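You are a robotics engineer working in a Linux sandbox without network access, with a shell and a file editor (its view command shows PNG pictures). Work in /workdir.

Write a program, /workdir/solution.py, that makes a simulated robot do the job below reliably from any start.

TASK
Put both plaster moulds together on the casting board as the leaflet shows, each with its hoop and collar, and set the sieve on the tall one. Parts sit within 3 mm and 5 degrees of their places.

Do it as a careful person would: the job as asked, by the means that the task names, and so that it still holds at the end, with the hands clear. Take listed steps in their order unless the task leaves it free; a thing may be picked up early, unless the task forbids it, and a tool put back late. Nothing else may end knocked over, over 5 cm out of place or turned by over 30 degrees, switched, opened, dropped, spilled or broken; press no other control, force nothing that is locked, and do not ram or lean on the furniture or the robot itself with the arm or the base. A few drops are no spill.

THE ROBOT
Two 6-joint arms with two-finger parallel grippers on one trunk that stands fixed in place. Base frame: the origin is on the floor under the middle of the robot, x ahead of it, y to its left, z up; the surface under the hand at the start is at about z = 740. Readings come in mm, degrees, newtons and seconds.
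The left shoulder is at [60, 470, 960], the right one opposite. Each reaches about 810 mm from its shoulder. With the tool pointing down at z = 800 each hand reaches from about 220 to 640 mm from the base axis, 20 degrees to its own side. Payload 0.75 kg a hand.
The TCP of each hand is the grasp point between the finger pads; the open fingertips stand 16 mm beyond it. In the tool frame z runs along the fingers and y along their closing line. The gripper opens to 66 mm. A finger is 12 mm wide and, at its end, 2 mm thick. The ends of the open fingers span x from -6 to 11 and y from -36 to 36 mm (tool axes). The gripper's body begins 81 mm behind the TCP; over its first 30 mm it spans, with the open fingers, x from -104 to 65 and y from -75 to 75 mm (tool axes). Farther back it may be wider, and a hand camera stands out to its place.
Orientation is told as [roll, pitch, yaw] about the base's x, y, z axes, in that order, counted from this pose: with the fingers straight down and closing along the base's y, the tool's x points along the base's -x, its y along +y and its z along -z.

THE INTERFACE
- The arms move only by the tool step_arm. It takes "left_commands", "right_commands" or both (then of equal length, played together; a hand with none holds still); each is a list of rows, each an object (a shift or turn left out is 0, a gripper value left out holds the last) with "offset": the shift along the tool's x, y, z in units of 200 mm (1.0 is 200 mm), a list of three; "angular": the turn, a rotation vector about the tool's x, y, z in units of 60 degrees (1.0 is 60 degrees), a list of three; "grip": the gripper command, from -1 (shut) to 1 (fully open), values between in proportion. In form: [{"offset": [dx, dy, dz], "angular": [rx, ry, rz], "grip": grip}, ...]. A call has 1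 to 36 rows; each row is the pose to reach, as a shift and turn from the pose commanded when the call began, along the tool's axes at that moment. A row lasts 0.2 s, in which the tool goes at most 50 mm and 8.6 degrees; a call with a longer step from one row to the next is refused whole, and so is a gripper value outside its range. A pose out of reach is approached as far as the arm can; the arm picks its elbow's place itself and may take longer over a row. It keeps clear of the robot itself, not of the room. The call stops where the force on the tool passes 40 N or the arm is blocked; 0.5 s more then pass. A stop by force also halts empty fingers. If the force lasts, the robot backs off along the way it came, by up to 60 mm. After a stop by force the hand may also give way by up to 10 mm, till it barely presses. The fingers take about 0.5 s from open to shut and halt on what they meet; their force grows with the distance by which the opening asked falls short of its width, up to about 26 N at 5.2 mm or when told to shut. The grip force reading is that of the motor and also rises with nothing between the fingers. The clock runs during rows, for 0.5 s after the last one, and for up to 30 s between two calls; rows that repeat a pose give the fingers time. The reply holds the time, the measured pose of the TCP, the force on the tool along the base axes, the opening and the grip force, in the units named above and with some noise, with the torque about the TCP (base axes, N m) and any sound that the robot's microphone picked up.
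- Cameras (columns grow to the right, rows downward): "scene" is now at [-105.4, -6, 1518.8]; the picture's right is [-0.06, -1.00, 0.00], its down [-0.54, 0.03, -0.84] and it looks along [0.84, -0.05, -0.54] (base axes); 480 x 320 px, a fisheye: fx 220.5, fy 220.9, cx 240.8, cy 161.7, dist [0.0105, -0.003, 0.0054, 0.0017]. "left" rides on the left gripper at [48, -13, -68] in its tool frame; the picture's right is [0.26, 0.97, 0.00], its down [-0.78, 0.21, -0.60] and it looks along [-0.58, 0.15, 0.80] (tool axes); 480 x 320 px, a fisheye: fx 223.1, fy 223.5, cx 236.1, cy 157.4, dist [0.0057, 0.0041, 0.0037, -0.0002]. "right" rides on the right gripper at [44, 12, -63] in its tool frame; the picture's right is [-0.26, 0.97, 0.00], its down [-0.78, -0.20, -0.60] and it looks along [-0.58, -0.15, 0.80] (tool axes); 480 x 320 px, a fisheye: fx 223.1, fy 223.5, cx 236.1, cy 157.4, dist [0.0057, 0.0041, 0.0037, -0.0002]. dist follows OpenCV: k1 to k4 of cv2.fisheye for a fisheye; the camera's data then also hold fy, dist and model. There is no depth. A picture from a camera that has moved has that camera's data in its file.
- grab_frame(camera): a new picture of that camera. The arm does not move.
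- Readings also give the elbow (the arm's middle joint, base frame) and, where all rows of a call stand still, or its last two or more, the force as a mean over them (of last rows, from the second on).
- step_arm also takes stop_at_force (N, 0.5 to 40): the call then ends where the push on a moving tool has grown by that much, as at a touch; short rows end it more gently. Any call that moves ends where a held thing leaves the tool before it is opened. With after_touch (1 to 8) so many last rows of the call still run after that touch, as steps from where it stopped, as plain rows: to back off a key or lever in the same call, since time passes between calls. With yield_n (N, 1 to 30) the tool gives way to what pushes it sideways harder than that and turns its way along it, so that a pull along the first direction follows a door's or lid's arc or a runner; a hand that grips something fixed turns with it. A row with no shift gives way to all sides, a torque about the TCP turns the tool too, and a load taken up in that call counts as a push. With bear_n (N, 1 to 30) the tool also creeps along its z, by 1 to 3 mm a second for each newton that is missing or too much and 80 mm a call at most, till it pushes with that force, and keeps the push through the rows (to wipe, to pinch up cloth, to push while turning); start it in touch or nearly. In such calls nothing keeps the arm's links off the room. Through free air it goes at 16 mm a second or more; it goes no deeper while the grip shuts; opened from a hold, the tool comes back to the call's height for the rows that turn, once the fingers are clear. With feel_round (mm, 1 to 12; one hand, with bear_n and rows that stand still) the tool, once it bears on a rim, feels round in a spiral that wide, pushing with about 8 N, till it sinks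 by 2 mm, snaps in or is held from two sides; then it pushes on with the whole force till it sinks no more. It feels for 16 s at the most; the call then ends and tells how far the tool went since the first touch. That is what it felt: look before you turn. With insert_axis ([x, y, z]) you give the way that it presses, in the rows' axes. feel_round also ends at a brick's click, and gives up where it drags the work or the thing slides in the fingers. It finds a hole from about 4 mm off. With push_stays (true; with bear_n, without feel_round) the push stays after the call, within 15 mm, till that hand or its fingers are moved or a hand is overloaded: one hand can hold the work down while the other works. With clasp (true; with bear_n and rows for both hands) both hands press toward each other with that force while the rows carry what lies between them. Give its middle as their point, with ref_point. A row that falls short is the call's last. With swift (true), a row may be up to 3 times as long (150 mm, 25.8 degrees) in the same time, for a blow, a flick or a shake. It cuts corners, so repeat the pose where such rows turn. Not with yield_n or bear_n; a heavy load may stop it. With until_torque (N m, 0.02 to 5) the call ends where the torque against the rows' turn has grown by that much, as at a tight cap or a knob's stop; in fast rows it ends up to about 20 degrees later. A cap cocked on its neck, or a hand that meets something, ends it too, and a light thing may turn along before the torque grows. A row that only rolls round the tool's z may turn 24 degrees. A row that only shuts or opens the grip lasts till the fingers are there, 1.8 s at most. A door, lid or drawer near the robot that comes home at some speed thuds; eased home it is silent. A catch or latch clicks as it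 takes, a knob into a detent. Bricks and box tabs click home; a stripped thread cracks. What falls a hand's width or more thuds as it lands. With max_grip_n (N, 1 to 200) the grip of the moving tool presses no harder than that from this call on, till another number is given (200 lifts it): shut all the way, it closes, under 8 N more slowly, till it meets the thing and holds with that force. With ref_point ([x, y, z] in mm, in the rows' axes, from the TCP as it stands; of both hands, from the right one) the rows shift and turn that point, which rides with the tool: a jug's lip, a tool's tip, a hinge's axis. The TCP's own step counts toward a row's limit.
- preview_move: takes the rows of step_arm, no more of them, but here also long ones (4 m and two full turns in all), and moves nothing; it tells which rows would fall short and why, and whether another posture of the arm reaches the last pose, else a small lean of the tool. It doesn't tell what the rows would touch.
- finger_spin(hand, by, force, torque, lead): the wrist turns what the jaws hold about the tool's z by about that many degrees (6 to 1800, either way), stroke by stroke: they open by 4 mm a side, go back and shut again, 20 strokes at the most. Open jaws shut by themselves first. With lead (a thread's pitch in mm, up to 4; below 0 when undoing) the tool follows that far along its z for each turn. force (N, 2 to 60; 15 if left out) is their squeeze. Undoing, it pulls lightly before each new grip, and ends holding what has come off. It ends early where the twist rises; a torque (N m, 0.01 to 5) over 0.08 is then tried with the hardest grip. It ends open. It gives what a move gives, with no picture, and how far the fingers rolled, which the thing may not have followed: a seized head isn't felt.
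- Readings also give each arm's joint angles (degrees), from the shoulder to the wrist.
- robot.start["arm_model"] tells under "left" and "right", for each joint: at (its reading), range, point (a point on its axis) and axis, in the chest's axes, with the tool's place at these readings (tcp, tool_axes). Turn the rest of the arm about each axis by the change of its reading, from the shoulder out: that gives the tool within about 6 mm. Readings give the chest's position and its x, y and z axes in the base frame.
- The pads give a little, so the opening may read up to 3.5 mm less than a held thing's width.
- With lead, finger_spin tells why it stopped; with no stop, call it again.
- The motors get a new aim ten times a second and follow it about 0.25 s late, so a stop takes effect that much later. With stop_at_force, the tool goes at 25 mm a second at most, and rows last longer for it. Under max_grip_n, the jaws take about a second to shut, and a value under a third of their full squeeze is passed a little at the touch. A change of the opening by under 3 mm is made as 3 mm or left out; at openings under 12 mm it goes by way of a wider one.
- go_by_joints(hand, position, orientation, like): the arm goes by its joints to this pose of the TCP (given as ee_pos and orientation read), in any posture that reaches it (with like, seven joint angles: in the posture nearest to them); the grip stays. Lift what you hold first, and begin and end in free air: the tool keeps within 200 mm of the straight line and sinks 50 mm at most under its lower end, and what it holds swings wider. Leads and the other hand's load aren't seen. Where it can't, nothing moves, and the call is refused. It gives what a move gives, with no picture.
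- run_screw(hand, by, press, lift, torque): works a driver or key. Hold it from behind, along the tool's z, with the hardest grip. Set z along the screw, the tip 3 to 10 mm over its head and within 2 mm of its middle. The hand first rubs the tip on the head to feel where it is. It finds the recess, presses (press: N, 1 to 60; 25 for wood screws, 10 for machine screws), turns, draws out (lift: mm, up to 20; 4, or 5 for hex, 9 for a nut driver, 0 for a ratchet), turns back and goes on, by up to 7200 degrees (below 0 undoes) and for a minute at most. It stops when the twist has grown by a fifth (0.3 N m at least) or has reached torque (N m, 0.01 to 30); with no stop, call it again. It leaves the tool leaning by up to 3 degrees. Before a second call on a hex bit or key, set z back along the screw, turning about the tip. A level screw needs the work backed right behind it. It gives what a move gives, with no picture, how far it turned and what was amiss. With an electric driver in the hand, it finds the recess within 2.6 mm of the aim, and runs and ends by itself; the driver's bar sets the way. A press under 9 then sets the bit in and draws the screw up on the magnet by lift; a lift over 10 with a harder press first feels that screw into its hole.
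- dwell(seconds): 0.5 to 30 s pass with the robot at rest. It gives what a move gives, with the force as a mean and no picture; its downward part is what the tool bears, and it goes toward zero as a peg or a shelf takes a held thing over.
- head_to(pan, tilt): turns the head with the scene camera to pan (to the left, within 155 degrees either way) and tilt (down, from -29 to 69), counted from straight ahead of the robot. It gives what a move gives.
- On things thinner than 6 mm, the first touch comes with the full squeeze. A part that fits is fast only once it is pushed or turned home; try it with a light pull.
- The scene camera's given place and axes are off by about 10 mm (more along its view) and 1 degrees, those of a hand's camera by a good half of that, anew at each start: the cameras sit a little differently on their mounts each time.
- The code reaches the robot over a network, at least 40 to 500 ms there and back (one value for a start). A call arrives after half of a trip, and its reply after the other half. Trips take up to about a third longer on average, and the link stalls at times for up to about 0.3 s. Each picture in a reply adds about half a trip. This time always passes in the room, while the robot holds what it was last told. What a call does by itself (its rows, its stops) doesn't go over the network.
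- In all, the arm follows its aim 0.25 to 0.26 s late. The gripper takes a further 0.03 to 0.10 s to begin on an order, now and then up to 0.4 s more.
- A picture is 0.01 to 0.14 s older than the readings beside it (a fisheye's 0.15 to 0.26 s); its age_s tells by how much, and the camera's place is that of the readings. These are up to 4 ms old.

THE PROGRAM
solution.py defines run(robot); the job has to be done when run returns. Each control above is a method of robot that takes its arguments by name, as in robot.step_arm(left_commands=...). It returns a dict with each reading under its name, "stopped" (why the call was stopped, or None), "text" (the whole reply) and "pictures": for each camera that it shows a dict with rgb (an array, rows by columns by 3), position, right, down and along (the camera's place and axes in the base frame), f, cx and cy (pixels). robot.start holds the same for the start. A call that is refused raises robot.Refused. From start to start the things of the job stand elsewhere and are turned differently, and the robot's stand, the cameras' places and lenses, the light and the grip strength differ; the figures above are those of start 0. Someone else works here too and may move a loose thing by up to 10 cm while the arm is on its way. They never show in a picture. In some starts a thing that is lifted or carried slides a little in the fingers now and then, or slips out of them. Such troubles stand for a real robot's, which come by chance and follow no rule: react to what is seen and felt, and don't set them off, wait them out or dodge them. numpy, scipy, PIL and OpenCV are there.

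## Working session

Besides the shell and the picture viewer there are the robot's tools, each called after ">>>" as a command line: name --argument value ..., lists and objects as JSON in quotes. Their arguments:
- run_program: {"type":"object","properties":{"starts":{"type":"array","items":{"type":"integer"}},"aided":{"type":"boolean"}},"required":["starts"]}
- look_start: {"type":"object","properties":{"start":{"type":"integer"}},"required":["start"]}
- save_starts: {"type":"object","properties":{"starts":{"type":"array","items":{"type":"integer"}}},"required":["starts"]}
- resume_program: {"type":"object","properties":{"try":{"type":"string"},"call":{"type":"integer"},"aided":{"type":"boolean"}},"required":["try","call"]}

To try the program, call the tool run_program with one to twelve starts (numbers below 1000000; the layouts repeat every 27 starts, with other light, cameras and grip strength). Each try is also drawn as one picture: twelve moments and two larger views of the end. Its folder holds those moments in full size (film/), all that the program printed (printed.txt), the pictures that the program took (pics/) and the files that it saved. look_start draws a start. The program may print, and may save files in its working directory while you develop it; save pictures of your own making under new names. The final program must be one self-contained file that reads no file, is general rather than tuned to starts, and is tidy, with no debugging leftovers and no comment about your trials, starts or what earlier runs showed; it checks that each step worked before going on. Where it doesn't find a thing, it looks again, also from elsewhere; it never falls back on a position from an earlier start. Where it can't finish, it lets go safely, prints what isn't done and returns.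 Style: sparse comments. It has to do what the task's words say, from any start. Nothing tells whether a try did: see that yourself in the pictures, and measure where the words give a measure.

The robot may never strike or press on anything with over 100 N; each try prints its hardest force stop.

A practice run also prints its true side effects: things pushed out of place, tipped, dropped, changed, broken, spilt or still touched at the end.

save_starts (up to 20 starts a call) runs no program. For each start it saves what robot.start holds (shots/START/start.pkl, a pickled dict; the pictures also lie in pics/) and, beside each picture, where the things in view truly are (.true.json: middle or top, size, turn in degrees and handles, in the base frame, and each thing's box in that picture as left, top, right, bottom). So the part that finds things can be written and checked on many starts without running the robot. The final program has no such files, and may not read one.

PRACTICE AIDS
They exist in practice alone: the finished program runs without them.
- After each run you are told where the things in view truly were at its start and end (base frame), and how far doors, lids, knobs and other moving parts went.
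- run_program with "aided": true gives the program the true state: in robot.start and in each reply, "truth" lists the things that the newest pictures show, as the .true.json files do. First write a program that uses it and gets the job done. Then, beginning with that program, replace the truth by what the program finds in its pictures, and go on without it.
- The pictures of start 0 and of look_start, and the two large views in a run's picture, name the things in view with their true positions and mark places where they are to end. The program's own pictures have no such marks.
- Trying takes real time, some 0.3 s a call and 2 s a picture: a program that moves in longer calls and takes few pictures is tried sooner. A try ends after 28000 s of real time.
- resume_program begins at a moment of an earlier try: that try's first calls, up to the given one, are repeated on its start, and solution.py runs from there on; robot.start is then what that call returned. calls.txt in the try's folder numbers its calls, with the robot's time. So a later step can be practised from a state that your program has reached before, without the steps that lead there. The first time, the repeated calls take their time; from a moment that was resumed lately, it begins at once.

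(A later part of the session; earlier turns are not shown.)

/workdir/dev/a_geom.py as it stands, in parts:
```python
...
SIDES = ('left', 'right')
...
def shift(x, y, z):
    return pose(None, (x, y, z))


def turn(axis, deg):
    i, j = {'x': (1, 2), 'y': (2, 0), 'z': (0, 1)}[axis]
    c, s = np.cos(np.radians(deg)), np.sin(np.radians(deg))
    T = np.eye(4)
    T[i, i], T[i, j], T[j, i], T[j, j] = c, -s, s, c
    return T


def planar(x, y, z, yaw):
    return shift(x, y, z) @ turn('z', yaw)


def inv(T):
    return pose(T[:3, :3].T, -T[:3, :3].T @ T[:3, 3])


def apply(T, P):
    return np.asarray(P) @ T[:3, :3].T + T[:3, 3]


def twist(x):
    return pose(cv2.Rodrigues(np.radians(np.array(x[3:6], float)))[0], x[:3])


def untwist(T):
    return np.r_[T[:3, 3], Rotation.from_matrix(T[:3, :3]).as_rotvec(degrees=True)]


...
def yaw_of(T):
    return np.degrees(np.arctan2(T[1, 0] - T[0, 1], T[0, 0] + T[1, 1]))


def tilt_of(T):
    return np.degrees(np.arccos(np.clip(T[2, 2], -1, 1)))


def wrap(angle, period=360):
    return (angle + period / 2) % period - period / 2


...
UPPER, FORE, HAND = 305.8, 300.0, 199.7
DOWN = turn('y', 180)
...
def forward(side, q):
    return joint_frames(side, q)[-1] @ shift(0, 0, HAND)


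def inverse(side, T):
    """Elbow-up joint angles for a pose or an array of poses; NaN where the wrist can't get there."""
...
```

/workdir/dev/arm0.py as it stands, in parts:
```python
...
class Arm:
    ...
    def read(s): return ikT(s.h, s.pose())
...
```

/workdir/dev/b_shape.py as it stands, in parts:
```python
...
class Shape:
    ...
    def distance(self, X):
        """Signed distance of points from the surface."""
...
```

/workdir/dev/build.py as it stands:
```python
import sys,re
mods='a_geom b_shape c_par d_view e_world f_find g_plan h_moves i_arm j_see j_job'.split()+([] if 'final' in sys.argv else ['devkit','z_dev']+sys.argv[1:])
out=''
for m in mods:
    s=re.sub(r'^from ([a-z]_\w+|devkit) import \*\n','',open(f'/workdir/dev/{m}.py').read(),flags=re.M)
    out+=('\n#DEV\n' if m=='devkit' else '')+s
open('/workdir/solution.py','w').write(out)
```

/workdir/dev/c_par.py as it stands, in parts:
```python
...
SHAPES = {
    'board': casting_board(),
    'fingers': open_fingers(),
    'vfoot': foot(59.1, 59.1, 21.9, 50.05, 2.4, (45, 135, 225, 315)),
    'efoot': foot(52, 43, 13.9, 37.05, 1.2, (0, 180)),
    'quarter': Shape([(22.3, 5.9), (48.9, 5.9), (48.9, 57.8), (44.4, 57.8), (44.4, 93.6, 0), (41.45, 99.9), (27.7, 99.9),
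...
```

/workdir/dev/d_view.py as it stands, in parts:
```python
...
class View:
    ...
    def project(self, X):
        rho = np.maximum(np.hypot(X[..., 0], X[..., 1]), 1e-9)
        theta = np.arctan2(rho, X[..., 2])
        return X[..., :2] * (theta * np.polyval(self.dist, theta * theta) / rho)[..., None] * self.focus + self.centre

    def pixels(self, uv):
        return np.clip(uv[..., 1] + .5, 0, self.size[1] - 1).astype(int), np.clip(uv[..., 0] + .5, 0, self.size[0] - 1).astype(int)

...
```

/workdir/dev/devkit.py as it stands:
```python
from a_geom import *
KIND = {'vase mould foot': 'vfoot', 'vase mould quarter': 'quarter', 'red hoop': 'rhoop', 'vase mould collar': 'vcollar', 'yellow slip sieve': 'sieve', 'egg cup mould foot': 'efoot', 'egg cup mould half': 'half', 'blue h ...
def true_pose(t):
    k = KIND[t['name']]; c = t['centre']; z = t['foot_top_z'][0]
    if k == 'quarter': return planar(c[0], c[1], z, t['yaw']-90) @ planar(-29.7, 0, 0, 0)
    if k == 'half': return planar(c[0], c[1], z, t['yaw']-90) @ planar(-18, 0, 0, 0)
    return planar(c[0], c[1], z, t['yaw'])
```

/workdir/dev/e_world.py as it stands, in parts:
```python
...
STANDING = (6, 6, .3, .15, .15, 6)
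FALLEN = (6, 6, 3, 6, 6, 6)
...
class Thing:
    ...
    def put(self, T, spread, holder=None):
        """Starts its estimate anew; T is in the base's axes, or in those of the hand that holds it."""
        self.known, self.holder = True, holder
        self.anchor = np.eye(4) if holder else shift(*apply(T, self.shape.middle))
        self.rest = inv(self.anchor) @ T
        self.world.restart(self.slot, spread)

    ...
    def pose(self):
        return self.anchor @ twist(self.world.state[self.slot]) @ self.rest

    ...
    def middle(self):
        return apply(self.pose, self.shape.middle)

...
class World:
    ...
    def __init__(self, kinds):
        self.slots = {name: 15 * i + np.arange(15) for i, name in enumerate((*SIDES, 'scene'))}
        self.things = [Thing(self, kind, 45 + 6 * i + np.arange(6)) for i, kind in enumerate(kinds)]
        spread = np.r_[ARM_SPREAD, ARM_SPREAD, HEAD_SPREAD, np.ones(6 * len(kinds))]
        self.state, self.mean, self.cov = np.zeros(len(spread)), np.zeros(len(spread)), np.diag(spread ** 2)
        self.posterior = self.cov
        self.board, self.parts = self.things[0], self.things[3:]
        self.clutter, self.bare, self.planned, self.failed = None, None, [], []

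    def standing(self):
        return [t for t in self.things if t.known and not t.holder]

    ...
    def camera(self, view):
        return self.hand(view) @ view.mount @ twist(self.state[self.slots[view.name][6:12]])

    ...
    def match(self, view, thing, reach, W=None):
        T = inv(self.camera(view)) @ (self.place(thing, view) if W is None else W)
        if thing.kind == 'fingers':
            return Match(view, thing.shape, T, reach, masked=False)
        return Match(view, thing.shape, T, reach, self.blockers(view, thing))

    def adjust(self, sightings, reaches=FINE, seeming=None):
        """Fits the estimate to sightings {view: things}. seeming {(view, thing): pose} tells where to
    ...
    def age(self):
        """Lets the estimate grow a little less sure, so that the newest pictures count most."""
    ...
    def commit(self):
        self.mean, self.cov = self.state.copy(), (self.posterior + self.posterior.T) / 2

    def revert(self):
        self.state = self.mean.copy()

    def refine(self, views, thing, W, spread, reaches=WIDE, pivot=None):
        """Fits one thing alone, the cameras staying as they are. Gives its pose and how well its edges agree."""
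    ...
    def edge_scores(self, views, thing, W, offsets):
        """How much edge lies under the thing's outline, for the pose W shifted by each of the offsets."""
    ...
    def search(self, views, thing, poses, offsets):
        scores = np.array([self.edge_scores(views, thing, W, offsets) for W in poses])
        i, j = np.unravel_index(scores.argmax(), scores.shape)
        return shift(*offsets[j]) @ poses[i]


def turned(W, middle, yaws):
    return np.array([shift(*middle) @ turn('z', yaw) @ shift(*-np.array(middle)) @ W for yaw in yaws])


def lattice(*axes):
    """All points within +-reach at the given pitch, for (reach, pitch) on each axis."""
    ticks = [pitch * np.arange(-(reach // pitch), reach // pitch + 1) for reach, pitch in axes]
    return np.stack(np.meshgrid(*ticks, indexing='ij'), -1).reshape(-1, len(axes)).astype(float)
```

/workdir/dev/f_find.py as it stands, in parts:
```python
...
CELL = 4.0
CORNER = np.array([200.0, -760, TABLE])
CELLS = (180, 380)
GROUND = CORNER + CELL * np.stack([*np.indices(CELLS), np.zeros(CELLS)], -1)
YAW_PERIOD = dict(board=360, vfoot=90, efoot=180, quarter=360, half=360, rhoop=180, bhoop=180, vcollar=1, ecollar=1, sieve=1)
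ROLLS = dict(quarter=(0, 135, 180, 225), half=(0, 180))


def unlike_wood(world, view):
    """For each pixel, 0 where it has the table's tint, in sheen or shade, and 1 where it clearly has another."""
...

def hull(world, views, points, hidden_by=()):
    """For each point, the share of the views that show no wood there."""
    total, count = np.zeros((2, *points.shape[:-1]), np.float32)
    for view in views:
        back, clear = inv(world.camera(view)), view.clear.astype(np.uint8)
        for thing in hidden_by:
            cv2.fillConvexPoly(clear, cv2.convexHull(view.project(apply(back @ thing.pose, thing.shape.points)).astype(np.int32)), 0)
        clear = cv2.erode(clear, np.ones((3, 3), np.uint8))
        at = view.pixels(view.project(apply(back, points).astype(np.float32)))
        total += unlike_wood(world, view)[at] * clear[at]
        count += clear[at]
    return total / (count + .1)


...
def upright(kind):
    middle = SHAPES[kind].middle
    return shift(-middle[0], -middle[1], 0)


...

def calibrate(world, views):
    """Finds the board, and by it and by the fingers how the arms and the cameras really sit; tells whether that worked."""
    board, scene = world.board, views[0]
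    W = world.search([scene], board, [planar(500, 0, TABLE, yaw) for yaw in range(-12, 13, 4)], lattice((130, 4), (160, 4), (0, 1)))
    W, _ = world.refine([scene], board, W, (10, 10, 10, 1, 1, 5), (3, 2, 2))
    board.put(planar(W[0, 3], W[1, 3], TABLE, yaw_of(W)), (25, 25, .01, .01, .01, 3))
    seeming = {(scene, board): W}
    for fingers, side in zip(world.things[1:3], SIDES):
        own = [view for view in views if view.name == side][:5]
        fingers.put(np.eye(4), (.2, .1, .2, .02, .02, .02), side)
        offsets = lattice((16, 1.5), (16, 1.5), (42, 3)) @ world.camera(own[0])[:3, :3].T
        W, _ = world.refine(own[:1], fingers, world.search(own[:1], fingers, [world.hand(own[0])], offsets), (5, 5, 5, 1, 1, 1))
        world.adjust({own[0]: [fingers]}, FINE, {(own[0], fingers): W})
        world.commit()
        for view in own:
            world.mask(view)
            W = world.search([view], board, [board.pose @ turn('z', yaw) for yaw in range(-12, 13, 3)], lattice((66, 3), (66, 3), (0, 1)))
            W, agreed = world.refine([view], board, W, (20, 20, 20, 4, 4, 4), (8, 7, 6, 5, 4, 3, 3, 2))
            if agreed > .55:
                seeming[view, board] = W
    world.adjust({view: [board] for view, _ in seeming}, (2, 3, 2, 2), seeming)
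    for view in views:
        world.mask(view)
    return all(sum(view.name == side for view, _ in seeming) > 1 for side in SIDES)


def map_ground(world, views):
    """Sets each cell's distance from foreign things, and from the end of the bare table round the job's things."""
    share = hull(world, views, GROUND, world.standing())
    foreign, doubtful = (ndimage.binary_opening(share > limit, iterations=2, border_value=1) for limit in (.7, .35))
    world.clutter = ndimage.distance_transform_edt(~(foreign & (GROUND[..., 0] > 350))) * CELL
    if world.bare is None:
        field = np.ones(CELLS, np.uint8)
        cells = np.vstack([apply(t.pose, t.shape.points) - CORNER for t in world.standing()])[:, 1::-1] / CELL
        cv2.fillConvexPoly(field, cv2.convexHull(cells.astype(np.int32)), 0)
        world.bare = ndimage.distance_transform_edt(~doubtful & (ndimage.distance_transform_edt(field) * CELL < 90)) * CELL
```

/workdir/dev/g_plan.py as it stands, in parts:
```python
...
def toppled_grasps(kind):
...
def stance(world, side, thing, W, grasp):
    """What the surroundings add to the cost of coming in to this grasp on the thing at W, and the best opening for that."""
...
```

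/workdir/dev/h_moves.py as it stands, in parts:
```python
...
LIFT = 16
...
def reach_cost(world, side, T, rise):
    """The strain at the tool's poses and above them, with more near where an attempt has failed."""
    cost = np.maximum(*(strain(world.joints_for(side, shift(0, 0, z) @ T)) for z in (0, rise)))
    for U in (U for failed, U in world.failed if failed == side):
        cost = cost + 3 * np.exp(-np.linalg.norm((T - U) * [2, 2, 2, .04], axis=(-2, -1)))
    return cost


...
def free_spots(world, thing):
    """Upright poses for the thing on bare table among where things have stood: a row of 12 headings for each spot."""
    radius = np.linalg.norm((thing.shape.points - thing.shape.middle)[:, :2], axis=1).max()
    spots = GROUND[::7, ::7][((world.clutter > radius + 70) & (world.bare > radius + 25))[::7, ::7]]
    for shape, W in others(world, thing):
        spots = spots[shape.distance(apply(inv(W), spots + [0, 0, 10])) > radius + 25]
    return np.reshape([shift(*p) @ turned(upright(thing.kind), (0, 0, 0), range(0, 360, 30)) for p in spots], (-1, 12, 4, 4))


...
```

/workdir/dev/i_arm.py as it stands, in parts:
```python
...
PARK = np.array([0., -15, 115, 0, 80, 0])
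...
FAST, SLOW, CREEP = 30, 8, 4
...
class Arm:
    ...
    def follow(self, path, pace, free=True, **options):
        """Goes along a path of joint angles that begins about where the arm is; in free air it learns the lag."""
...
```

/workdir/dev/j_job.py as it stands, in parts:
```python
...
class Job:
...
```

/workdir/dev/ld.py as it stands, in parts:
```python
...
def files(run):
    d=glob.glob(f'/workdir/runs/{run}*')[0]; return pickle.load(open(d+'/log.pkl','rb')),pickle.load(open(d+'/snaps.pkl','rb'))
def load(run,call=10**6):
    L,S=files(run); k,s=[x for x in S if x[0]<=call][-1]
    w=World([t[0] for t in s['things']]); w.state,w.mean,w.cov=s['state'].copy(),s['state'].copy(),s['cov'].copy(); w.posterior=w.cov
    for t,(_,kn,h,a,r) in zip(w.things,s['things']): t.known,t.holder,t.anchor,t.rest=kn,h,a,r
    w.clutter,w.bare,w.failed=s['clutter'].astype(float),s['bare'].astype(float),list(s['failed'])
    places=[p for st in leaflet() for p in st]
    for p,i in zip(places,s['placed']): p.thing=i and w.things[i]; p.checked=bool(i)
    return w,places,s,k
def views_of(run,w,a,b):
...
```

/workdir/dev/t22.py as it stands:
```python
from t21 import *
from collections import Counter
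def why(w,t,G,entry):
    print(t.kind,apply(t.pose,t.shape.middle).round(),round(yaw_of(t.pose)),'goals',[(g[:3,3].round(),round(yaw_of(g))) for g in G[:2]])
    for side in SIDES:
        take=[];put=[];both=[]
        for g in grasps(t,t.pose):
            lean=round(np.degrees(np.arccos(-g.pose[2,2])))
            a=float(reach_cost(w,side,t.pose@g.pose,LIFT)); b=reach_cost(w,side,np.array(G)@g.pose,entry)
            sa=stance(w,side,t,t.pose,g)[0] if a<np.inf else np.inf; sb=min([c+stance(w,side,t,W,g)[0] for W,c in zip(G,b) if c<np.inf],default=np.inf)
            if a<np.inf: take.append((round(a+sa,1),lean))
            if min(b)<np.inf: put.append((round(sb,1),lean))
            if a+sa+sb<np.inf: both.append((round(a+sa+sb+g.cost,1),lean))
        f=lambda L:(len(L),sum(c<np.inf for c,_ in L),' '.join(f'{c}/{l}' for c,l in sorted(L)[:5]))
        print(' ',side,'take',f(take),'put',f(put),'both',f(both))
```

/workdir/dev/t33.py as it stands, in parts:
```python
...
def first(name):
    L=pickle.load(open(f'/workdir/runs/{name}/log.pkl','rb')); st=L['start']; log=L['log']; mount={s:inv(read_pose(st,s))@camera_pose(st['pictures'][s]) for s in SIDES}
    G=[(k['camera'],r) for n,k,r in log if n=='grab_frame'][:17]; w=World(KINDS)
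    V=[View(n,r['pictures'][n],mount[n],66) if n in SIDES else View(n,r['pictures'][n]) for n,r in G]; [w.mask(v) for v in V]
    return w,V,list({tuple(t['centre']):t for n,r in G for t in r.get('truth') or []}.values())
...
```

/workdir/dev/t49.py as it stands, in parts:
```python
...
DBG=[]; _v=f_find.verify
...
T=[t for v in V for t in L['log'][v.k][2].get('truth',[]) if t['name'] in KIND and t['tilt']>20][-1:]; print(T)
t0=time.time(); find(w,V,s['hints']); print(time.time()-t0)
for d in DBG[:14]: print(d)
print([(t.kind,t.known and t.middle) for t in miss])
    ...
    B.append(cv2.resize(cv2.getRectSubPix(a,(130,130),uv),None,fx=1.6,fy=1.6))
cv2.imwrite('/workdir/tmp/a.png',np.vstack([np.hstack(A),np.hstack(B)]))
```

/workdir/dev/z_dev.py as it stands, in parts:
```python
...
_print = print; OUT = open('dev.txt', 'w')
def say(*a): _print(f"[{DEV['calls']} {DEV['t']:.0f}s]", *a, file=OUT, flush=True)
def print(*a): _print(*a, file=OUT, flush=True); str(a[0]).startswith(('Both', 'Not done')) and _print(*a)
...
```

```bash
cd /workdir/dev; export OMP_NUM_THREADS=1 OPENBLAS_NUM_THREADS=1; mkdir -p old8; cp [a-j]_*.py z_dev.py old8/; python3 - <<'EOF'
s=open('f_find.py').read()
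a=s.index('def hull'); b=s.index('def calibrate')
s=s[:a]+'''def hull(world, views, points, known):
    """For each point, the share of the views that show no wood there, of those in which no known thing is in line with it."""
    total, count = np.zeros((2, *points.shape[:-1]), np.float32)
    for view in views:
        back, clear = inv(world.camera(view)), view.clear.astype(np.uint8)
        for thing in known:
            cv2.fillConvexPoly(clear, cv2.convexHull(view.project(apply(back @ thing.pose, thing.shape.points)).astype(np.int32)), 0)
        at = view.pixels(view.project(apply(back, points).astype(np.float32)))
        shown = cv2.erode(clear, np.ones((3, 3), np.uint8))[at]
        total += unlike_wood(world, view)[at] * shown
        count += shown
    return total / np.maximum(count, 2.5)


def occupancy(world, views):
    """The hull of what isn't known yet, in layers 8 mm apart."""
    filled, known = np.zeros((*CELLS, 15), np.float32), [t for t in world.parts if t.known]
    low = (hull(world, views, GROUND[:, :, None] + [(0, 0, 10), (0, 0, 30)], known).max(2) > .6) & (GROUND[..., 0] < 840)
    if world.field is not None:
        low &= (world.field < 170) & (world.clutter > 0)
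    near = ndimage.binary_dilation(low & (ndimage.distance_transform_edt(low) < 22), iterations=4)
    filled[near] = hull(world, views, GROUND[near][:, None] + np.outer(4 + 8 * np.arange(15), [0, 0, 1]), known)
    return np.clip(filled * 2.5 - 1.5, 0, 1)


def resting(shape, R):
    """The shape so turned, with its middle over the origin and its lowest point at z = 0."""
    return shift(*-apply(R, shape.middle)[:2], -min(apply(R, shape.points)[:, 2].min(), 0 if R[2, 2] == 1 else np.inf)) @ R


def toppled(W):
    return tilt_of(W) > 45


def fill_scores(filled, shape, rests, cells):
    """How well the shape fills the hull, in each of the rests at each of the cells."""
    points, weights = np.vstack([shape.solid[:90], shape.shell[:90]]), np.repeat([1, -.8], 90)
    for rest in rests:
        X = apply(rest, points)
        above = X[:, 2] > 0
        X = np.round((X[above] - [0, 0, 4]) / [CELL, CELL, 8]).astype(int)
        i, j = (np.clip(cells[:, k, None] + X[:, k], 0, CELLS[k] - 1) for k in (0, 1))
        yield filled[i, j, np.minimum(X[:, 2], 14)] @ (weights / np.repeat([above[:90].sum(), above[90:].sum()], 90))[above]


def peaks(values, least, count):
    cells = np.argwhere((values == ndimage.maximum_filter(values, 15)) & (values > least))
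    return sorted(map(tuple, cells), key=lambda cell: -values[cell])[:count]


def upright_guesses(filled, thing, count):
    """Scores and poses at which the standing part best fills the hull."""
    shape, rests = thing.shape, turned(resting(thing.shape, np.eye(4)), (0, 0, 0), range(0, YAW_PERIOD[thing.kind], 15))
    seeds = ndimage.distance_transform_edt(filled[..., 1] < .5) < max(shape.distance(shape.middle[None])[0], 0) / CELL + 3
    scores = np.zeros((*CELLS, len(rests)), np.float32)
    scores[seeds] = np.transpose(list(fill_scores(filled, shape, rests, np.argwhere(seeds))))
    return [(scores[cell].max(), shift(*GROUND[cell]) @ rests[scores[cell].argmax()]) for cell in peaks(scores.max(2), .25, count)]


def fallen_guesses(filled, thing, count):
    """The same for a part in any attitude, on the table or a little above it."""
    period, guesses = YAW_PERIOD[thing.kind], []
    attitudes = [(0, 0), (180, 0), *itertools.product((18, 72, 90, 108), np.arange(0, period, 22.5))]
    rests = np.vstack([turned(shift(0, 0, z) @ resting(thing.shape, turn('y', tilt) @ turn('z', roll)), (0, 0, 0), range(0, 360, 15))
                       for tilt, roll in attitudes for z in (0, 15)])
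    for cell in peaks(ndimage.gaussian_filter(filled.sum(2), thing.shape.radius / 10), .1, count):
        cells = np.clip(cell + lattice((6, 1), (6, 1)).astype(int), 0, np.subtract(CELLS, 1))
        scores = np.array(list(fill_scores(filled, thing.shape, rests, cells)))
        guesses += [(row.max(), shift(*GROUND[tuple(cells[row.argmax()])]) @ rest) for row, rest in zip(scores, rests)]
    guesses, chosen = sorted(guesses, key=lambda guess: -guess[0]), []
    for score, W in guesses:
        if score > guesses[0][0] - .2 and len(chosen) < 12 and not any(alike(thing, W, U) for _, U in chosen):
            chosen.append((score, W))
    return chosen


def alike(thing, A, B):
    """Whether two poses of a part are roughly the same."""
    D = shift(*-thing.shape.middle) @ inv(A) @ B @ shift(*thing.shape.middle)
    return np.linalg.norm(D[:3, 3]) < 25 and tilt_of(D) < 28 and abs(wrap(yaw_of(D), YAW_PERIOD[thing.kind])) < 40


def best_views(world, views, thing, W):
    return sorted(views, key=lambda view: -world.match(view, thing, 2, W).seen)[:4]


def verify_upright(world, views, thing, W):
    """Fits a guess to the edges; gives the pose and how well they agree."""
    views, offsets = best_views(world, views, thing, W), lattice((14, 2), (14, 2), (0, 1))
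    poses = turned(W, apply(W, thing.shape.middle), range(0, YAW_PERIOD[thing.kind], 8))
    scores = np.array([world.edge_scores(views[:3], thing, T, offsets) for T in poses])
    best = scores.max(1)
    tops = [k for k in np.argsort(-best) if best[k] >= max(best[k - 1], best[(k + 1) % len(best)])][:3]
    fits = [world.refine(views, thing, shift(*offsets[scores[k].argmax()]) @ poses[k], STANDING, (4, 3, 3, 2, 2)) for k in tops]
    return max(fits, key=lambda fit: fit[1])


def verify_fallen(world, views, thing, W):
    views = best_views(world, views, thing, W)
    for angle, reach in ((11, 9), (5, 4)):
        pivot = shift(*apply(W, thing.shape.middle))
        poses = [pivot @ twist(np.r_[0, 0, 0, spin]) @ inv(pivot) @ W for spin in lattice(*[(angle, angle)] * 3)]
        W = world.search(views[:3], thing, poses, lattice(*[(reach, reach / 3)] * 3))
    return world.refine(views, thing, W, FALLEN, (4, 3, 3, 2, 2))


def overlap(a, A, b, B):
    """How deep shape a at A reaches into shape b at B."""
    return -b.distance(apply(inv(B) @ A, a.solid[:600])).min()


def in_sight(world, view, reach=480):
    eye = world.camera(view)[:3, 3]
    return [t for t in world.standing() if view.name == 'scene' or np.linalg.norm(t.pose[:3, 3] - eye) < reach]


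def find(world, views, hints=None):
    """Looks in the views for all parts whose place isn't known, the surest first.
    With hints (kinds and poses to try as well) it also reckons with parts that have fallen."""
    while missing := [t for t in world.parts if not t.known]:
        filled, candidates = occupancy(world, views), []
        for kind, thing in {t.kind: t for t in missing}.items():
            count = sum(t.kind == kind for t in missing) + 2
            fits = [(score, *verify_upright(world, views, thing, W), STANDING) for score, W in upright_guesses(filled, thing, count)]
            if hints is not None and not any(agreed > .6 for _, _, agreed, _ in fits):
                guesses = fallen_guesses(filled, thing, count) + [(.5, W) for hinted, W in hints if hinted == kind]
                fits += [(score - .1, *verify_fallen(world, views, thing, W), FALLEN) for score, W in guesses]
            candidates += [(agreed + .3 * score, kind, W, spread) for score, W, agreed, spread in fits]
        needed = .6 if world.field is None else .5
        for merit, kind, W, spread in sorted(candidates, key=lambda candidate: -candidate[0]):
            thing = next((t for t in missing if t.kind == kind and not t.known), None)
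            if thing and merit > needed and all(overlap(thing.shape, W, t.shape, t.pose) < 4 for t in world.standing()):
                thing.put(W, spread)
                needed = max(needed, min(merit - .12, .75))
        if not any(t.known for t in missing):
            return
        world.adjust({view: in_sight(world, view) for view in views})


'''+s[b:]
s=s.replace("ROLLS = dict(quarter=(0, 135, 180, 225), half=(0, 180))\n","")
a=s.index('def map_ground')
s=s[:a]+'''def map_ground(world, views):
    """Sets each cell's distance from foreign things, from the field in which the parts first stood, and from the end
    of the bare table round that field."""
    share = hull(world, views, GROUND, world.standing())
    foreign, doubtful = (ndimage.binary_opening(share > limit, iterations=2, border_value=1) for limit in (.7, .35))
    world.clutter = ndimage.distance_transform_edt(~(foreign & (GROUND[..., 0] > 350))) * CELL
    outside = np.ones(CELLS, np.uint8)
    cells = np.vstack([apply(t.pose, t.shape.points) - CORNER for t in world.standing()])[:, 1::-1] / CELL
    cv2.fillConvexPoly(outside, cv2.convexHull(cells.astype(np.int32)), 0)
    field = ndimage.distance_transform_edt(outside) * CELL
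    world.bare = ndimage.distance_transform_edt(~doubtful & (field < 90)) * CELL
    if all(t.known for t in world.parts):
        world.field = field
'''
open('f_find.py','w').write(s)
s=open('e_world.py').read()
s=s.replace("        self.clutter, self.bare, self.planned, self.failed = None, None, [], []\n","        self.clutter = self.field = self.bare = None\n        self.planned, self.failed = [], []\n")
open('e_world.py','w').write(s)
s=open('ld.py').read()
s=s.replace("    places=[p for st","""    w.field=s.get('field')
    if w.field is None:
        s0=S[0][1]; out=np.ones(CELLS,np.uint8); cells=np.vstack([apply(a@r,SHAPES[k].points)-CORNER for k,kn,h,a,r in s0['things'] if kn and not h])[:,1::-1]/CELL
        cv2.fillConvexPoly(out,cv2.convexHull(cells.astype(np.int32)),0); w.field=ndimage.distance_transform_edt(out)*CELL
    w.field=w.field.astype(float)
    places=[p for st""")
open('ld.py','w').write(s)
s=open('t49.py').read()
a=s.index('DBG=[]'); b=s.index('run=sys')
s=s[:a]+'''DBG=[]
for nm in ('verify_upright','verify_fallen'):
    def mk(_v,nm):
        def verify(world,views,thing,W):
            r=_v(world,views,thing,W); DBG.append((nm[7],thing.kind,apply(W,thing.shape.middle).round(),round(tilt_of(W)),apply(r[0],thing.shape.middle).round(),round(float(r[1]),2),round(tilt_of(r[0])))); return r
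        return verify
    setattr(f_find,nm,mk(getattr(f_find,nm),nm))
'''+s[b:]
s=s.replace('DBG[:14]','DBG[:20]')
open('t49.py','w').write(s)
EOF
python3 t49.py 025_start34 80
```

```text
[61, 77, 135, 184, 229, 269, 312, 352, 393, 430, 442]
77 135 17 ['quarter'] [('quarter', array([531.7, 100.6, 835.8]))]
[{'name': 'vase mould quarter', 'centre': [552.0, 17.0, 769.0], 'size': [69.0, 34.0, 100.0], 'yaw': 110.0, 'tilt': 73, 'foot_top_z': [730.0, 807.0]}]
13.695931434631348
('u', 'quarter', array([ 700., -136.,  793.]), 0, array([ 704., -138.,  793.]), 0.27, 0)
('u', 'quarter', array([712.,  88., 793.]), 0, array([711.,  74., 793.]), 0.27, 0)
('u', 'quarter', array([484., 672., 793.]), 0, array([497., 674., 793.]), 0.09, 0)
('f', 'quarter', array([316., 656., 802.]), 180, array([331., 672., 796.]), 0.11, 169)
('f', 'quarter', array([676.,   4., 770.]), 90, array([685., -10., 762.]), 0.3, 100)
('f', 'quarter', array([308., 660., 802.]), 72, array([310., 659., 789.]), 0.21, 64)
('f', 'quarter', array([428., 668., 762.]), 90, array([428., 680., 755.]), 0.26, 83)
('f', 'quarter', array([408., 676., 787.]), 180, array([400., 685., 798.]), 0.17, 157)
('f', 'quarter', array([312., 652., 802.]), 72, array([305., 644., 786.]), 0.22, 82)
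('f', 'quarter', array([324., 656., 802.]), 72, array([319., 643., 788.]), 0.22, 92)
('f', 'quarter', array([428., 668., 774.]), 108, array([434., 682., 760.]), 0.26, 92)
('f', 'quarter', array([436., 664., 782.]), 90, array([438., 677., 771.]), 0.21, 100)
('f', 'quarter', array([320., 652., 796.]), 108, array([312., 651., 782.]), 0.25, 107)
('f', 'quarter', array([672., -24., 775.]), 90, array([683., -33., 762.]), 0.37, 102)
('f', 'quarter', array([392., 676., 795.]), 18, array([385., 666., 781.]), 0.18, 37)
('f', 'quarter', array([563., 106., 888.]), 6, array([567.,  98., 892.]), 0.16, 23)
[('quarter', array([683.2, -33.2, 761.8]))]
```

View /workdir/tmp/a.png

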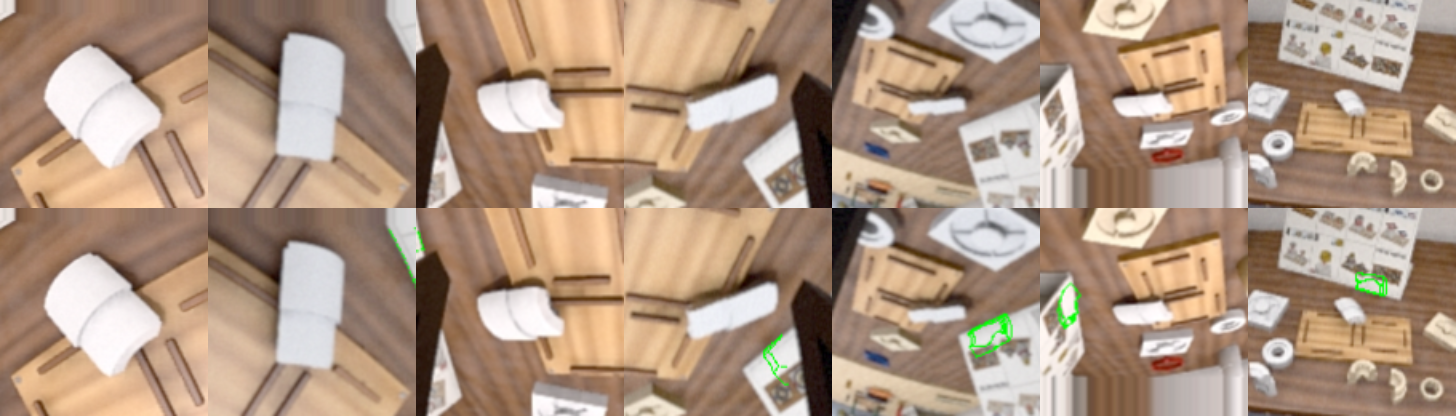

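```bash
cd /workdir/dev; export OMP_NUM_THREADS=1 OPENBLAS_NUM_THREADS=1; python3 - <<'EOF'
s=open('f_find.py').read()
s=s.replace('''    if world.field is not None:
        low &= (world.field < 170) & (world.clutter > 0)
    near = ndimage.binary_dilation(low & (ndimage.distance_transform_edt(low) < 22), iterations=4)
''','''    low &= ndimage.distance_transform_edt(low) < 22 if world.field is None else world.field
    near = ndimage.binary_dilation(low, iterations=4)
''')
s=s.replace("peaks(ndimage.gaussian_filter(filled.sum(2), thing.shape.radius / 10), .1, count)","peaks(ndimage.gaussian_filter(filled[..., :4].mean(2), thing.shape.radius / 10), .03, count)")
s=s.replace('''    """Sets each cell's distance from foreign things, from the field in which the parts first stood, and from the end
    of the bare table round that field."""''','''    """Sets each cell's distance from foreign things and from the end of the bare table round the parts,
    and the field in which to look for a part that goes astray."""''')
s=s.replace('''    field = ndimage.distance_transform_edt(outside) * CELL
    world.bare = ndimage.distance_transform_edt(~doubtful & (field < 90)) * CELL
    if all(t.known for t in world.parts):
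        world.field = field
''','''    beyond = ndimage.distance_transform_edt(outside) * CELL
    if world.field is None:
        world.bare = ndimage.distance_transform_edt(~doubtful & (beyond < 90)) * CELL
        if all(t.known for t in world.parts):
            world.field = (beyond < 170) & (world.clutter > 20)
''')
open('f_find.py','w').write(s)
s=open('ld.py').read()
s=s.replace("w.field=ndimage.distance_transform_edt(out)*CELL\n    w.field=w.field.astype(float)","w.field=(ndimage.distance_transform_edt(out)*CELL<170)&(s0['clutter']>20)")
open('ld.py','w').write(s)
s=open('t49.py').read()
s=s.replace("t0=time.time(); find","F=occupancy(w,V); t0=time.time(); find").replace("np.vstack([np.hstack(A),np.hstack(B)])","np.vstack([np.hstack(A),np.hstack(B),cv2.resize(np.hstack([np.dstack([F[...,:4].mean(2),F[...,4:8].mean(2),w.field*.3])[::-1,::-1]*255]*1+[np.zeros((180,380,3))]).astype(np.uint8),(np.hstack(A).shape[1],340))])")
open('t49.py','w').write(s)
EOF
python3 t49.py 025_start34 80
```

```text
[61, 77, 135, 184, 229, 269, 312, 352, 393, 430, 442]
77 135 17 ['quarter'] [('quarter', array([531.7, 100.6, 835.8]))]
[{'name': 'vase mould quarter', 'centre': [552.0, 17.0, 769.0], 'size': [69.0, 34.0, 100.0], 'yaw': 110.0, 'tilt': 73, 'foot_top_z': [730.0, 807.0]}]
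15.69956660270691
('u', 'quarter', array([320., 656., 793.]), 0, array([309., 644., 793.]), 0.13, 0)
('u', 'quarter', array([392., 656., 793.]), 0, array([382., 647., 793.]), 0.18, 0)
('u', 'quarter', array([472., 664., 793.]), 0, array([459., 650., 793.]), 0.09, 0)
('f', 'quarter', array([552.,  16., 773.]), 72, array([551.,  20., 771.]), 0.68, 74)
('f', 'quarter', array([548.,  20., 774.]), 72, array([553.,  20., 776.]), 0.34, 80)
('f', 'quarter', array([556.,  12., 775.]), 108, array([553.,  25., 773.]), 0.25, 98)
('f', 'quarter', array([568.,  16., 762.]), 90, array([554.,  20., 767.]), 0.46, 80)
('f', 'quarter', array([568.,  24., 768.]), 108, array([558.,  24., 774.]), 0.27, 100)
('f', 'quarter', array([568.,  32., 769.]), 108, array([555.,  21., 773.]), 0.37, 98)
('f', 'quarter', array([548.,  20., 773.]), 72, array([556.,  21., 773.]), 0.22, 60)
('f', 'quarter', array([556.,  24., 776.]), 90, array([559.,  22., 774.]), 0.23, 98)
('f', 'quarter', array([552.,  12., 772.]), 72, array([552.,  19., 775.]), 0.33, 84)
('f', 'quarter', array([564.,  36., 773.]), 108, array([556.,  22., 770.]), 0.33, 94)
('f', 'quarter', array([548.,  16., 775.]), 108, array([547.,  14., 770.]), 0.24, 104)
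('f', 'quarter', array([552.,  16., 770.]), 90, array([560.,   8., 761.]), 0.2, 92)
('f', 'quarter', array([563., 106., 888.]), 6, array([567.,  98., 892.]), 0.16, 23)
[('quarter', array([550.9,  19.7, 770. ]))]
```

View /workdir/tmp/a.png

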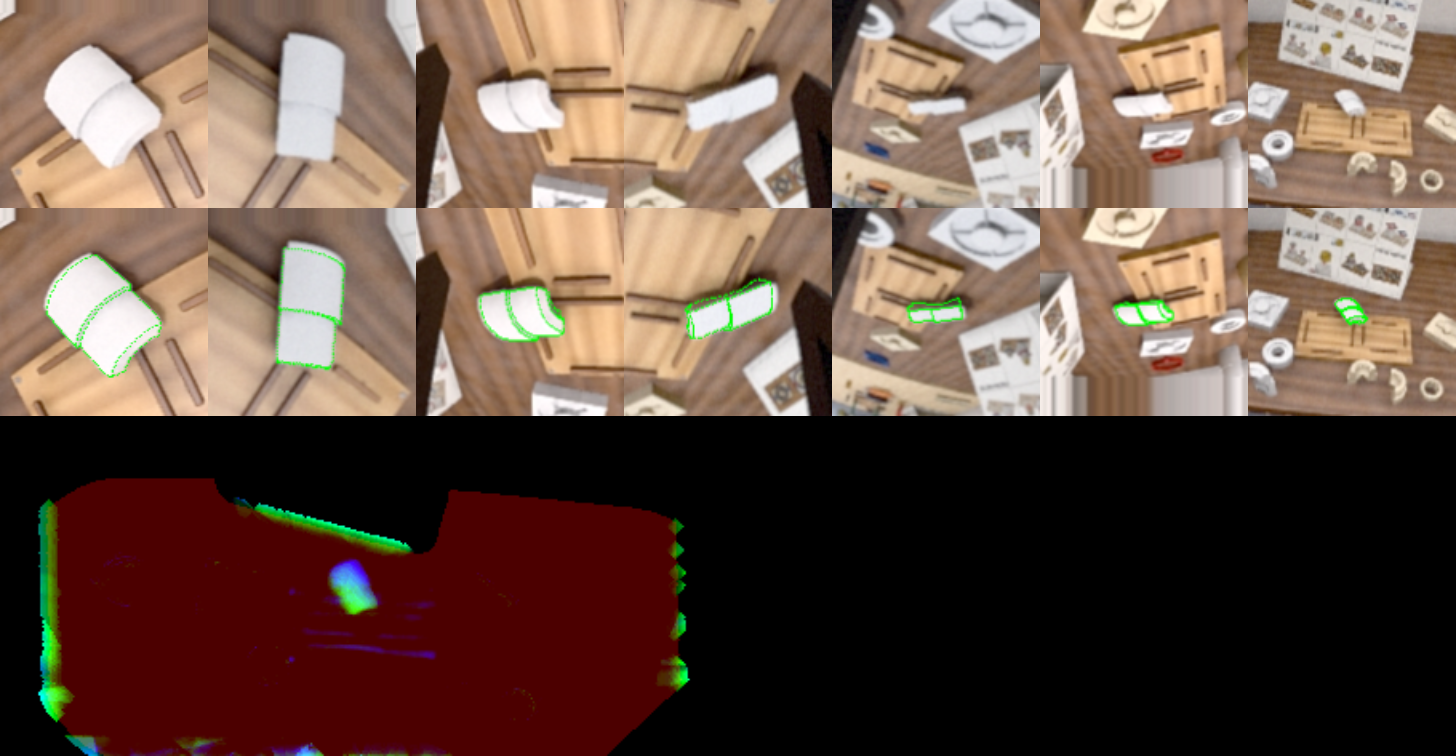

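```bash
cd /workdir/dev; export OMP_NUM_THREADS=1 OPENBLAS_NUM_THREADS=1; python3 - <<'EOF'
s=open('f_find.py').read()
a=s.index('def resting'); b=s.index('def toppled')
s=s[:a]+'''def resting(shape, R=np.eye(4)):
    """The shape so turned, with its middle over the origin and its lowest point at z = 0."""
    return shift(*-apply(R, shape.middle)[:2], -apply(R, [*shape.points, shape.middle * [1, 1, 0]])[:, 2].min()) @ R


'''+s[b:]
s=s.replace("resting(thing.shape, np.eye(4))","resting(thing.shape)")
open('f_find.py','w').write(s)
s=open('h_moves.py').read()
s=s.replace("upright(thing.kind)","resting(thing.shape)")
open('h_moves.py','w').write(s)
EOF
cat > t51.py <<'EOF'
from ld import *
import t22
def prep(run,call):
    L,S=files(run); k1=next(k for k,_ in S if k>call); w,places,s,k=load(run,call); V=views_of(run,w,k,k1)[-17:]
    w.age(); w.adjust({v:in_sight(w,v) for v in V}); w.revert(); miss=[t for t in w.parts if not t.known]; find(w,V,s['hints']); w.commit(); map_ground(w,V)
    return w,places,miss
if __name__=='__main__':
  for run,call in (('025_start34',80),('025_start19',270)):
    w,places,miss=prep(run,call); t=miss[0]; print(run,[(m.kind,m.known and m.middle) for m in miss]); print(t.pose.round(2))
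    pickle.dump((w,places,t),open(f'/workdir/tmp/top_{run}.pkl','wb'))
    for g in toppled_grasps(t.kind):
        T=t.pose@g.pose; print('lean',round(np.degrees(np.arccos(-T[2,2]))),'ax',round(np.degrees(np.arccos(-g.pose[2,2]))),'w',round(g.width,1),'cost',round(float(g.cost),1),[(round(float(reach_cost(w,h,T,LIFT)),1),round(float(stance(w,h,t,t.pose,g)[0]),1)) for h in SIDES]) if np.degrees(np.arccos(-T[2,2]))<70 else 0
EOF
python3 t51.py
```

```text
025_start34 [('quarter', array([550.9,  19.7, 770. ]))]
[[  0.3  -0.3  -0.9 586.2]
 [ -0.1   0.9  -0.4  43.7]
 [  0.9   0.2   0.3 726.2]
 [  0.    0.    0.    1. ]]
lean 14 ax 80 w 61.7 cost 3.3 [(inf, inf), (inf, inf)]
lean 13 ax 75 w 61.5 cost 2.9 [(inf, inf), (inf, inf)]
lean 13 ax 70 w 61.9 cost 2.4 [(inf, inf), (inf, inf)]
lean 15 ax 65 w 61.5 cost 2.1 [(inf, inf), (inf, inf)]
lean 18 ax 60 w 61.6 cost 2.0 [(inf, inf), (inf, inf)]
lean 22 ax 55 w 61.3 cost 1.7 [(inf, inf), (inf, inf)]
lean 26 ax 50 w 60.9 cost 1.5 [(inf, inf), (2.2, 0.0)]
lean 30 ax 45 w 61.5 cost 1.9 [(inf, inf), (1.3, 0.0)]
lean 35 ax 40 w 61.6 cost 2.0 [(inf, inf), (1.1, 0.0)]
lean 14 ax 80 w 61.5 cost 3.3 [(inf, inf), (inf, inf)]
lean 13 ax 75 w 61.5 cost 2.7 [(inf, inf), (inf, inf)]
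lean 13 ax 70 w 61.0 cost 2.5 [(inf, inf), (inf, inf)]
lean 15 ax 65 w 61.6 cost 2.0 [(inf, inf), (inf, inf)]
lean 18 ax 60 w 61.9 cost 1.9 [(inf, inf), (inf, inf)]
lean 22 ax 55 w 61.8 cost 1.9 [(inf, inf), (inf, inf)]
lean 26 ax 50 w 61.5 cost 1.6 [(inf, inf), (2.0, 0.4)]
lean 30 ax 45 w 61.9 cost 1.7 [(inf, inf), (1.1, 1.1)]
lean 35 ax 40 w 61.8 cost 1.9 [(inf, inf), (1.0, inf)]
lean 32 ax 80 w 43.0 cost 1.5 [(1.1, inf), (inf, inf)]
lean 31 ax 75 w 43.0 cost 1.0 [(1.0, inf), (inf, inf)]
lean 30 ax 70 w 43.0 cost 0.7 [(1.0, inf), (inf, inf)]
lean 31 ax 65 w 43.2 cost 0.4 [(1.0, inf), (inf, inf)]
lean 32 ax 60 w 43.2 cost 0.2 [(1.0, inf), (inf, inf)]
lean 34 ax 55 w 43.4 cost 0.1 [(1.0, inf), (inf, inf)]
lean 36 ax 50 w 43.4 cost 0.0 [(1.0, inf), (inf, inf)]
lean 39 ax 45 w 43.4 cost 0.1 [(1.0, inf), (inf, inf)]
lean 42 ax 40 w 43.8 cost 0.2 [(1.1, inf), (inf, inf)]
lean 32 ax 80 w 43.0 cost 1.5 [(1.1, inf), (inf, inf)]
lean 31 ax 75 w 43.2 cost 1.0 [(1.0, inf), (inf, inf)]
lean 30 ax 70 w 43.2 cost 0.7 [(1.0, inf), (inf, inf)]
lean 31 ax 65 w 43.2 cost 0.4 [(1.0, inf), (inf, inf)]
lean 32 ax 60 w 43.6 cost 0.2 [(1.0, inf), (inf, inf)]
lean 34 ax 55 w 43.6 cost 0.1 [(1.0, inf), (inf, inf)]
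lean 36 ax 50 w 43.6 cost 0.0 [(1.0, inf), (inf, inf)]
lean 39 ax 45 w 43.6 cost 0.1 [(1.0, inf), (inf, inf)]
lean 42 ax 40 w 43.6 cost 0.2 [(1.1, inf), (inf, inf)]
lean 57 ax 80 w 43.0 cost 1.5 [(inf, inf), (inf, inf)]
lean 56 ax 75 w 43.0 cost 1.0 [(inf, inf), (inf, inf)]
lean 55 ax 70 w 43.0 cost 0.7 [(inf, inf), (inf, inf)]
lean 55 ax 65 w 43.2 cost 0.4 [(inf, inf), (inf, inf)]
lean 55 ax 60 w 43.2 cost 0.2 [(inf, inf), (inf, inf)]
lean 55 ax 55 w 43.4 cost 0.1 [(inf, inf), (inf, inf)]
lean 55 ax 50 w 43.4 cost 0.0 [(inf, inf), (2.5, inf)]
lean 56 ax 45 w 43.4 cost 0.1 [(inf, inf), (1.6, inf)]
lean 57 ax 40 w 43.8 cost 0.2 [(inf, inf), (1.5, inf)]
lean 57 ax 80 w 43.0 cost 1.5 [(inf, inf), (inf, inf)]
lean 56 ax 75 w 43.2 cost 1.0 [(inf, inf), (inf, inf)]
lean 55 ax 70 w 43.2 cost 0.7 [(inf, inf), (inf, inf)]
lean 55 ax 65 w 43.2 cost 0.4 [(inf, inf), (inf, inf)]
lean 55 ax 60 w 43.6 cost 0.2 [(inf, inf), (2.0, inf)]
lean 55 ax 55 w 43.6 cost 0.1 [(inf, inf), (1.3, inf)]
lean 55 ax 50 w 43.6 cost 0.0 [(inf, inf), (1.0, inf)]
lean 56 ax 45 w 43.6 cost 0.1 [(inf, inf), (1.1, inf)]
lean 57 ax 40 w 43.6 cost 0.2 [(inf, inf), (1.5, inf)]
025_start19 [('half', array([ 269.7, -278.3,  756.4])), ('sieve', array([692.1,   8.9, 779.2]))]
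[[   0.1    0.7   -0.7  287.1]
 [  -0.2   -0.6   -0.7 -252. ]
 [  -1.     0.3    0.1  771.8]
 [   0.     0.     0.     1. ]]
lean 7 ax 80 w 16.9 cost 1.7 [(inf, inf), (inf, inf)]
lean 11 ax 75 w 16.5 cost 1.2 [(inf, inf), (inf, inf)]
lean 16 ax 70 w 16.4 cost 0.9 [(inf, inf), (inf, inf)]
lean 21 ax 65 w 16.0 cost 0.6 [(inf, inf), (inf, inf)]
lean 26 ax 60 w 16.2 cost 0.3 [(inf, inf), (inf, inf)]
lean 31 ax 55 w 15.8 cost 0.2 [(inf, inf), (inf, inf)]
lean 36 ax 50 w 16.0 cost 0.1 [(inf, inf), (inf, inf)]
lean 41 ax 45 w 16.2 cost 0.2 [(inf, inf), (inf, inf)]
lean 46 ax 40 w 16.2 cost 0.3 [(inf, inf), (inf, inf)]
lean 7 ax 80 w 16.0 cost 1.6 [(inf, inf), (1.9, 0.0)]
lean 11 ax 75 w 15.9 cost 1.1 [(inf, inf), (inf, inf)]
lean 16 ax 70 w 15.5 cost 0.7 [(inf, inf), (inf, inf)]
lean 21 ax 65 w 15.5 cost 0.4 [(inf, inf), (inf, inf)]
lean 26 ax 60 w 15.8 cost 0.2 [(inf, inf), (inf, inf)]
lean 31 ax 55 w 16.2 cost 0.1 [(inf, inf), (inf, inf)]
lean 36 ax 50 w 16.5 cost 0.1 [(inf, inf), (inf, inf)]
lean 41 ax 45 w 17.0 cost 0.2 [(inf, inf), (inf, inf)]
lean 46 ax 40 w 17.2 cost 0.3 [(inf, inf), (inf, inf)]
lean 28 ax 80 w 16.9 cost 1.7 [(inf, inf), (0.6, 0.0)]
lean 30 ax 75 w 16.5 cost 1.2 [(inf, inf), (0.9, 0.0)]
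lean 32 ax 70 w 16.4 cost 0.9 [(inf, inf), (1.4, inf)]
lean 34 ax 65 w 16.0 cost 0.6 [(inf, inf), (2.0, inf)]
lean 37 ax 60 w 16.2 cost 0.3 [(inf, inf), (2.8, inf)]
lean 41 ax 55 w 15.8 cost 0.2 [(inf, inf), (3.9, inf)]
lean 44 ax 50 w 16.0 cost 0.1 [(inf, inf), (5.5, inf)]
lean 48 ax 45 w 16.2 cost 0.2 [(inf, inf), (inf, inf)]
lean 52 ax 40 w 16.2 cost 0.3 [(inf, inf), (inf, inf)]
lean 28 ax 80 w 16.0 cost 1.6 [(inf, inf), (0.6, 0.0)]
lean 30 ax 75 w 15.9 cost 1.1 [(inf, inf), (0.9, 0.0)]
lean 32 ax 70 w 15.5 cost 0.7 [(inf, inf), (1.4, 0.0)]
lean 34 ax 65 w 15.5 cost 0.4 [(inf, inf), (2.0, 0.0)]
lean 37 ax 60 w 15.8 cost 0.2 [(inf, inf), (2.8, 0.0)]
lean 41 ax 55 w 16.2 cost 0.1 [(inf, inf), (3.9, inf)]
lean 44 ax 50 w 16.5 cost 0.1 [(inf, inf), (5.5, inf)]
lean 48 ax 45 w 17.0 cost 0.2 [(inf, inf), (inf, inf)]
lean 52 ax 40 w 17.2 cost 0.3 [(inf, inf), (inf, inf)]
```

```bash
cd /workdir/dev; cat > x_body.py <<'EOF'
from z_dev import *
def run(robot):
    job = Job(robot); arm = job.arms['right']
    for a in job.arms.values(): a.follow([a.joints, PARK], FAST)
    arm.follow([arm.joints, inverse('right', planar(420, -150, 900, 0) @ DOWN)], FAST)
    back = inv(forward('right', arm.command)); seen = set()
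    def ok(T):
        x = untwist(back @ T); tx = robot.preview_move(right_commands=[dict(offset=(x[:3] / 200).tolist(), angular=(x[3:] / 60).tolist())])['text']
        key = ''.join(c for c in tx if not c.isdigit())[:90]
        if key not in seen: seen.add(key); say(tx[:300])
        return 'body' not in tx
    for lean, yaw in ((0, 0), (25, 0), (0, 150), (25, 90)):
        for y in (60, -60, -200, -300) if not lean + yaw else (-30,):
            row = []
            for z in (940, 970, 1000, 1030, 1060):
                lo, hi = 100., 280.
                for _ in range(6):
                    x = (lo + hi) / 2; T = shift(x, y, z) @ turn('y', -lean) @ turn('z', yaw) @ DOWN @ shift(0, 0, HAND)
                    lo, hi = (lo, x) if ok(T) else (x, hi)
                row.append(round(hi))
            _print(lean, yaw, y, row)
EOF
python3 build.py x_body
```

```text
(no output)
```

>>> run_program --starts '[28]' --aided true

```text
start 28: the program ran to its end; ended at 27 s after 215 calls; force stops 0; side effects: none; picture: runs/026_start28/film.png
truly, at the start (base frame, mm): vase mould foot middle [605.0, 331.0, 756.0], turned -13.0 degrees; vase mould quarter middle [407.0, 127.0, 790.0], turned -32.0 degrees; vase mould quarter middle [468.0, 569.0, 790.0], turned 160.0 degrees; vase mould quarter middle [420.0, 287.0, 790.0], turned 31.0 degrees; vase mould quarter middle [637.0, 96.0, 790.0], turned -126.0 degrees; red hoop middle [625.0, 530.0, 748.0], turned 60.0 degrees; vase mould collar middle [414.0, 431.0, 755.0], turned 66.0 degrees; yellow slip sieve middle [523.0, -384.0, 757.0], turned 118.0 degrees; egg cup mould foot middle [449.0, -216.0, 756.0], turned 45.0 degrees; egg cup mould half middle [428.0, -396.0, 770.0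], turned -151.0 degrees; egg cup mould half middle [338.0, -163.0, 770.0], turned -78.0 degrees; blue hoop middle [681.0, -356.0, 748.0], turned -78.0 degrees; egg cup mould collar middle [357.0, 40.0, 752.0], turned -154.0 degrees
truly, at the end (base frame, mm): vase mould foot middle [605.0, 331.0, 756.0], turned -13.0 degrees; vase mould quarter middle [407.0, 127.0, 790.0], turned -32.0 degrees; vase mould quarter middle [468.0, 569.0, 790.0], turned 160.0 degrees; vase mould quarter middle [420.0, 287.0, 790.0], turned 31.0 degrees; vase mould quarter middle [637.0, 96.0, 790.0], turned -126.0 degrees; red hoop middle [625.0, 530.0, 748.0], turned 60.0 degrees; vase mould collar middle [414.0, 431.0, 755.0], turned 66.0 degrees; yellow slip sieve middle [523.0, -384.0, 757.0], turned 118.0 degrees; egg cup mould foot middle [449.0, -216.0, 756.0], turned 45.0 degrees; egg cup mould half middle [428.0, -396.0, 770.0], turned -151.0 degrees; egg cup mould half middle [338.0, -163.0, 770.0], turned -78.0 degrees; blue hoop middle [681.0, -356.0, 748.0], turned -78.0 degrees; egg cup mould collar middle [357.0, 40.0, 752.0], turned -154.0 degrees; leaflet middle [811.0, -12.0, 873.0], turned -96.0 degrees
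0 0 60 [243, 207, 196, 190, 103]
0 0 -60 [241, 204, 196, 190, 103]
0 0 -200 [241, 204, 196, 190, 103]
0 0 -300 [243, 204, 196, 190, 103]
25 0 -30 [187, 182, 117, 103, 103]
0 150 -30 [232, 232, 224, 207, 103]
25 90 -30 [201, 196, 165, 134, 103]
```

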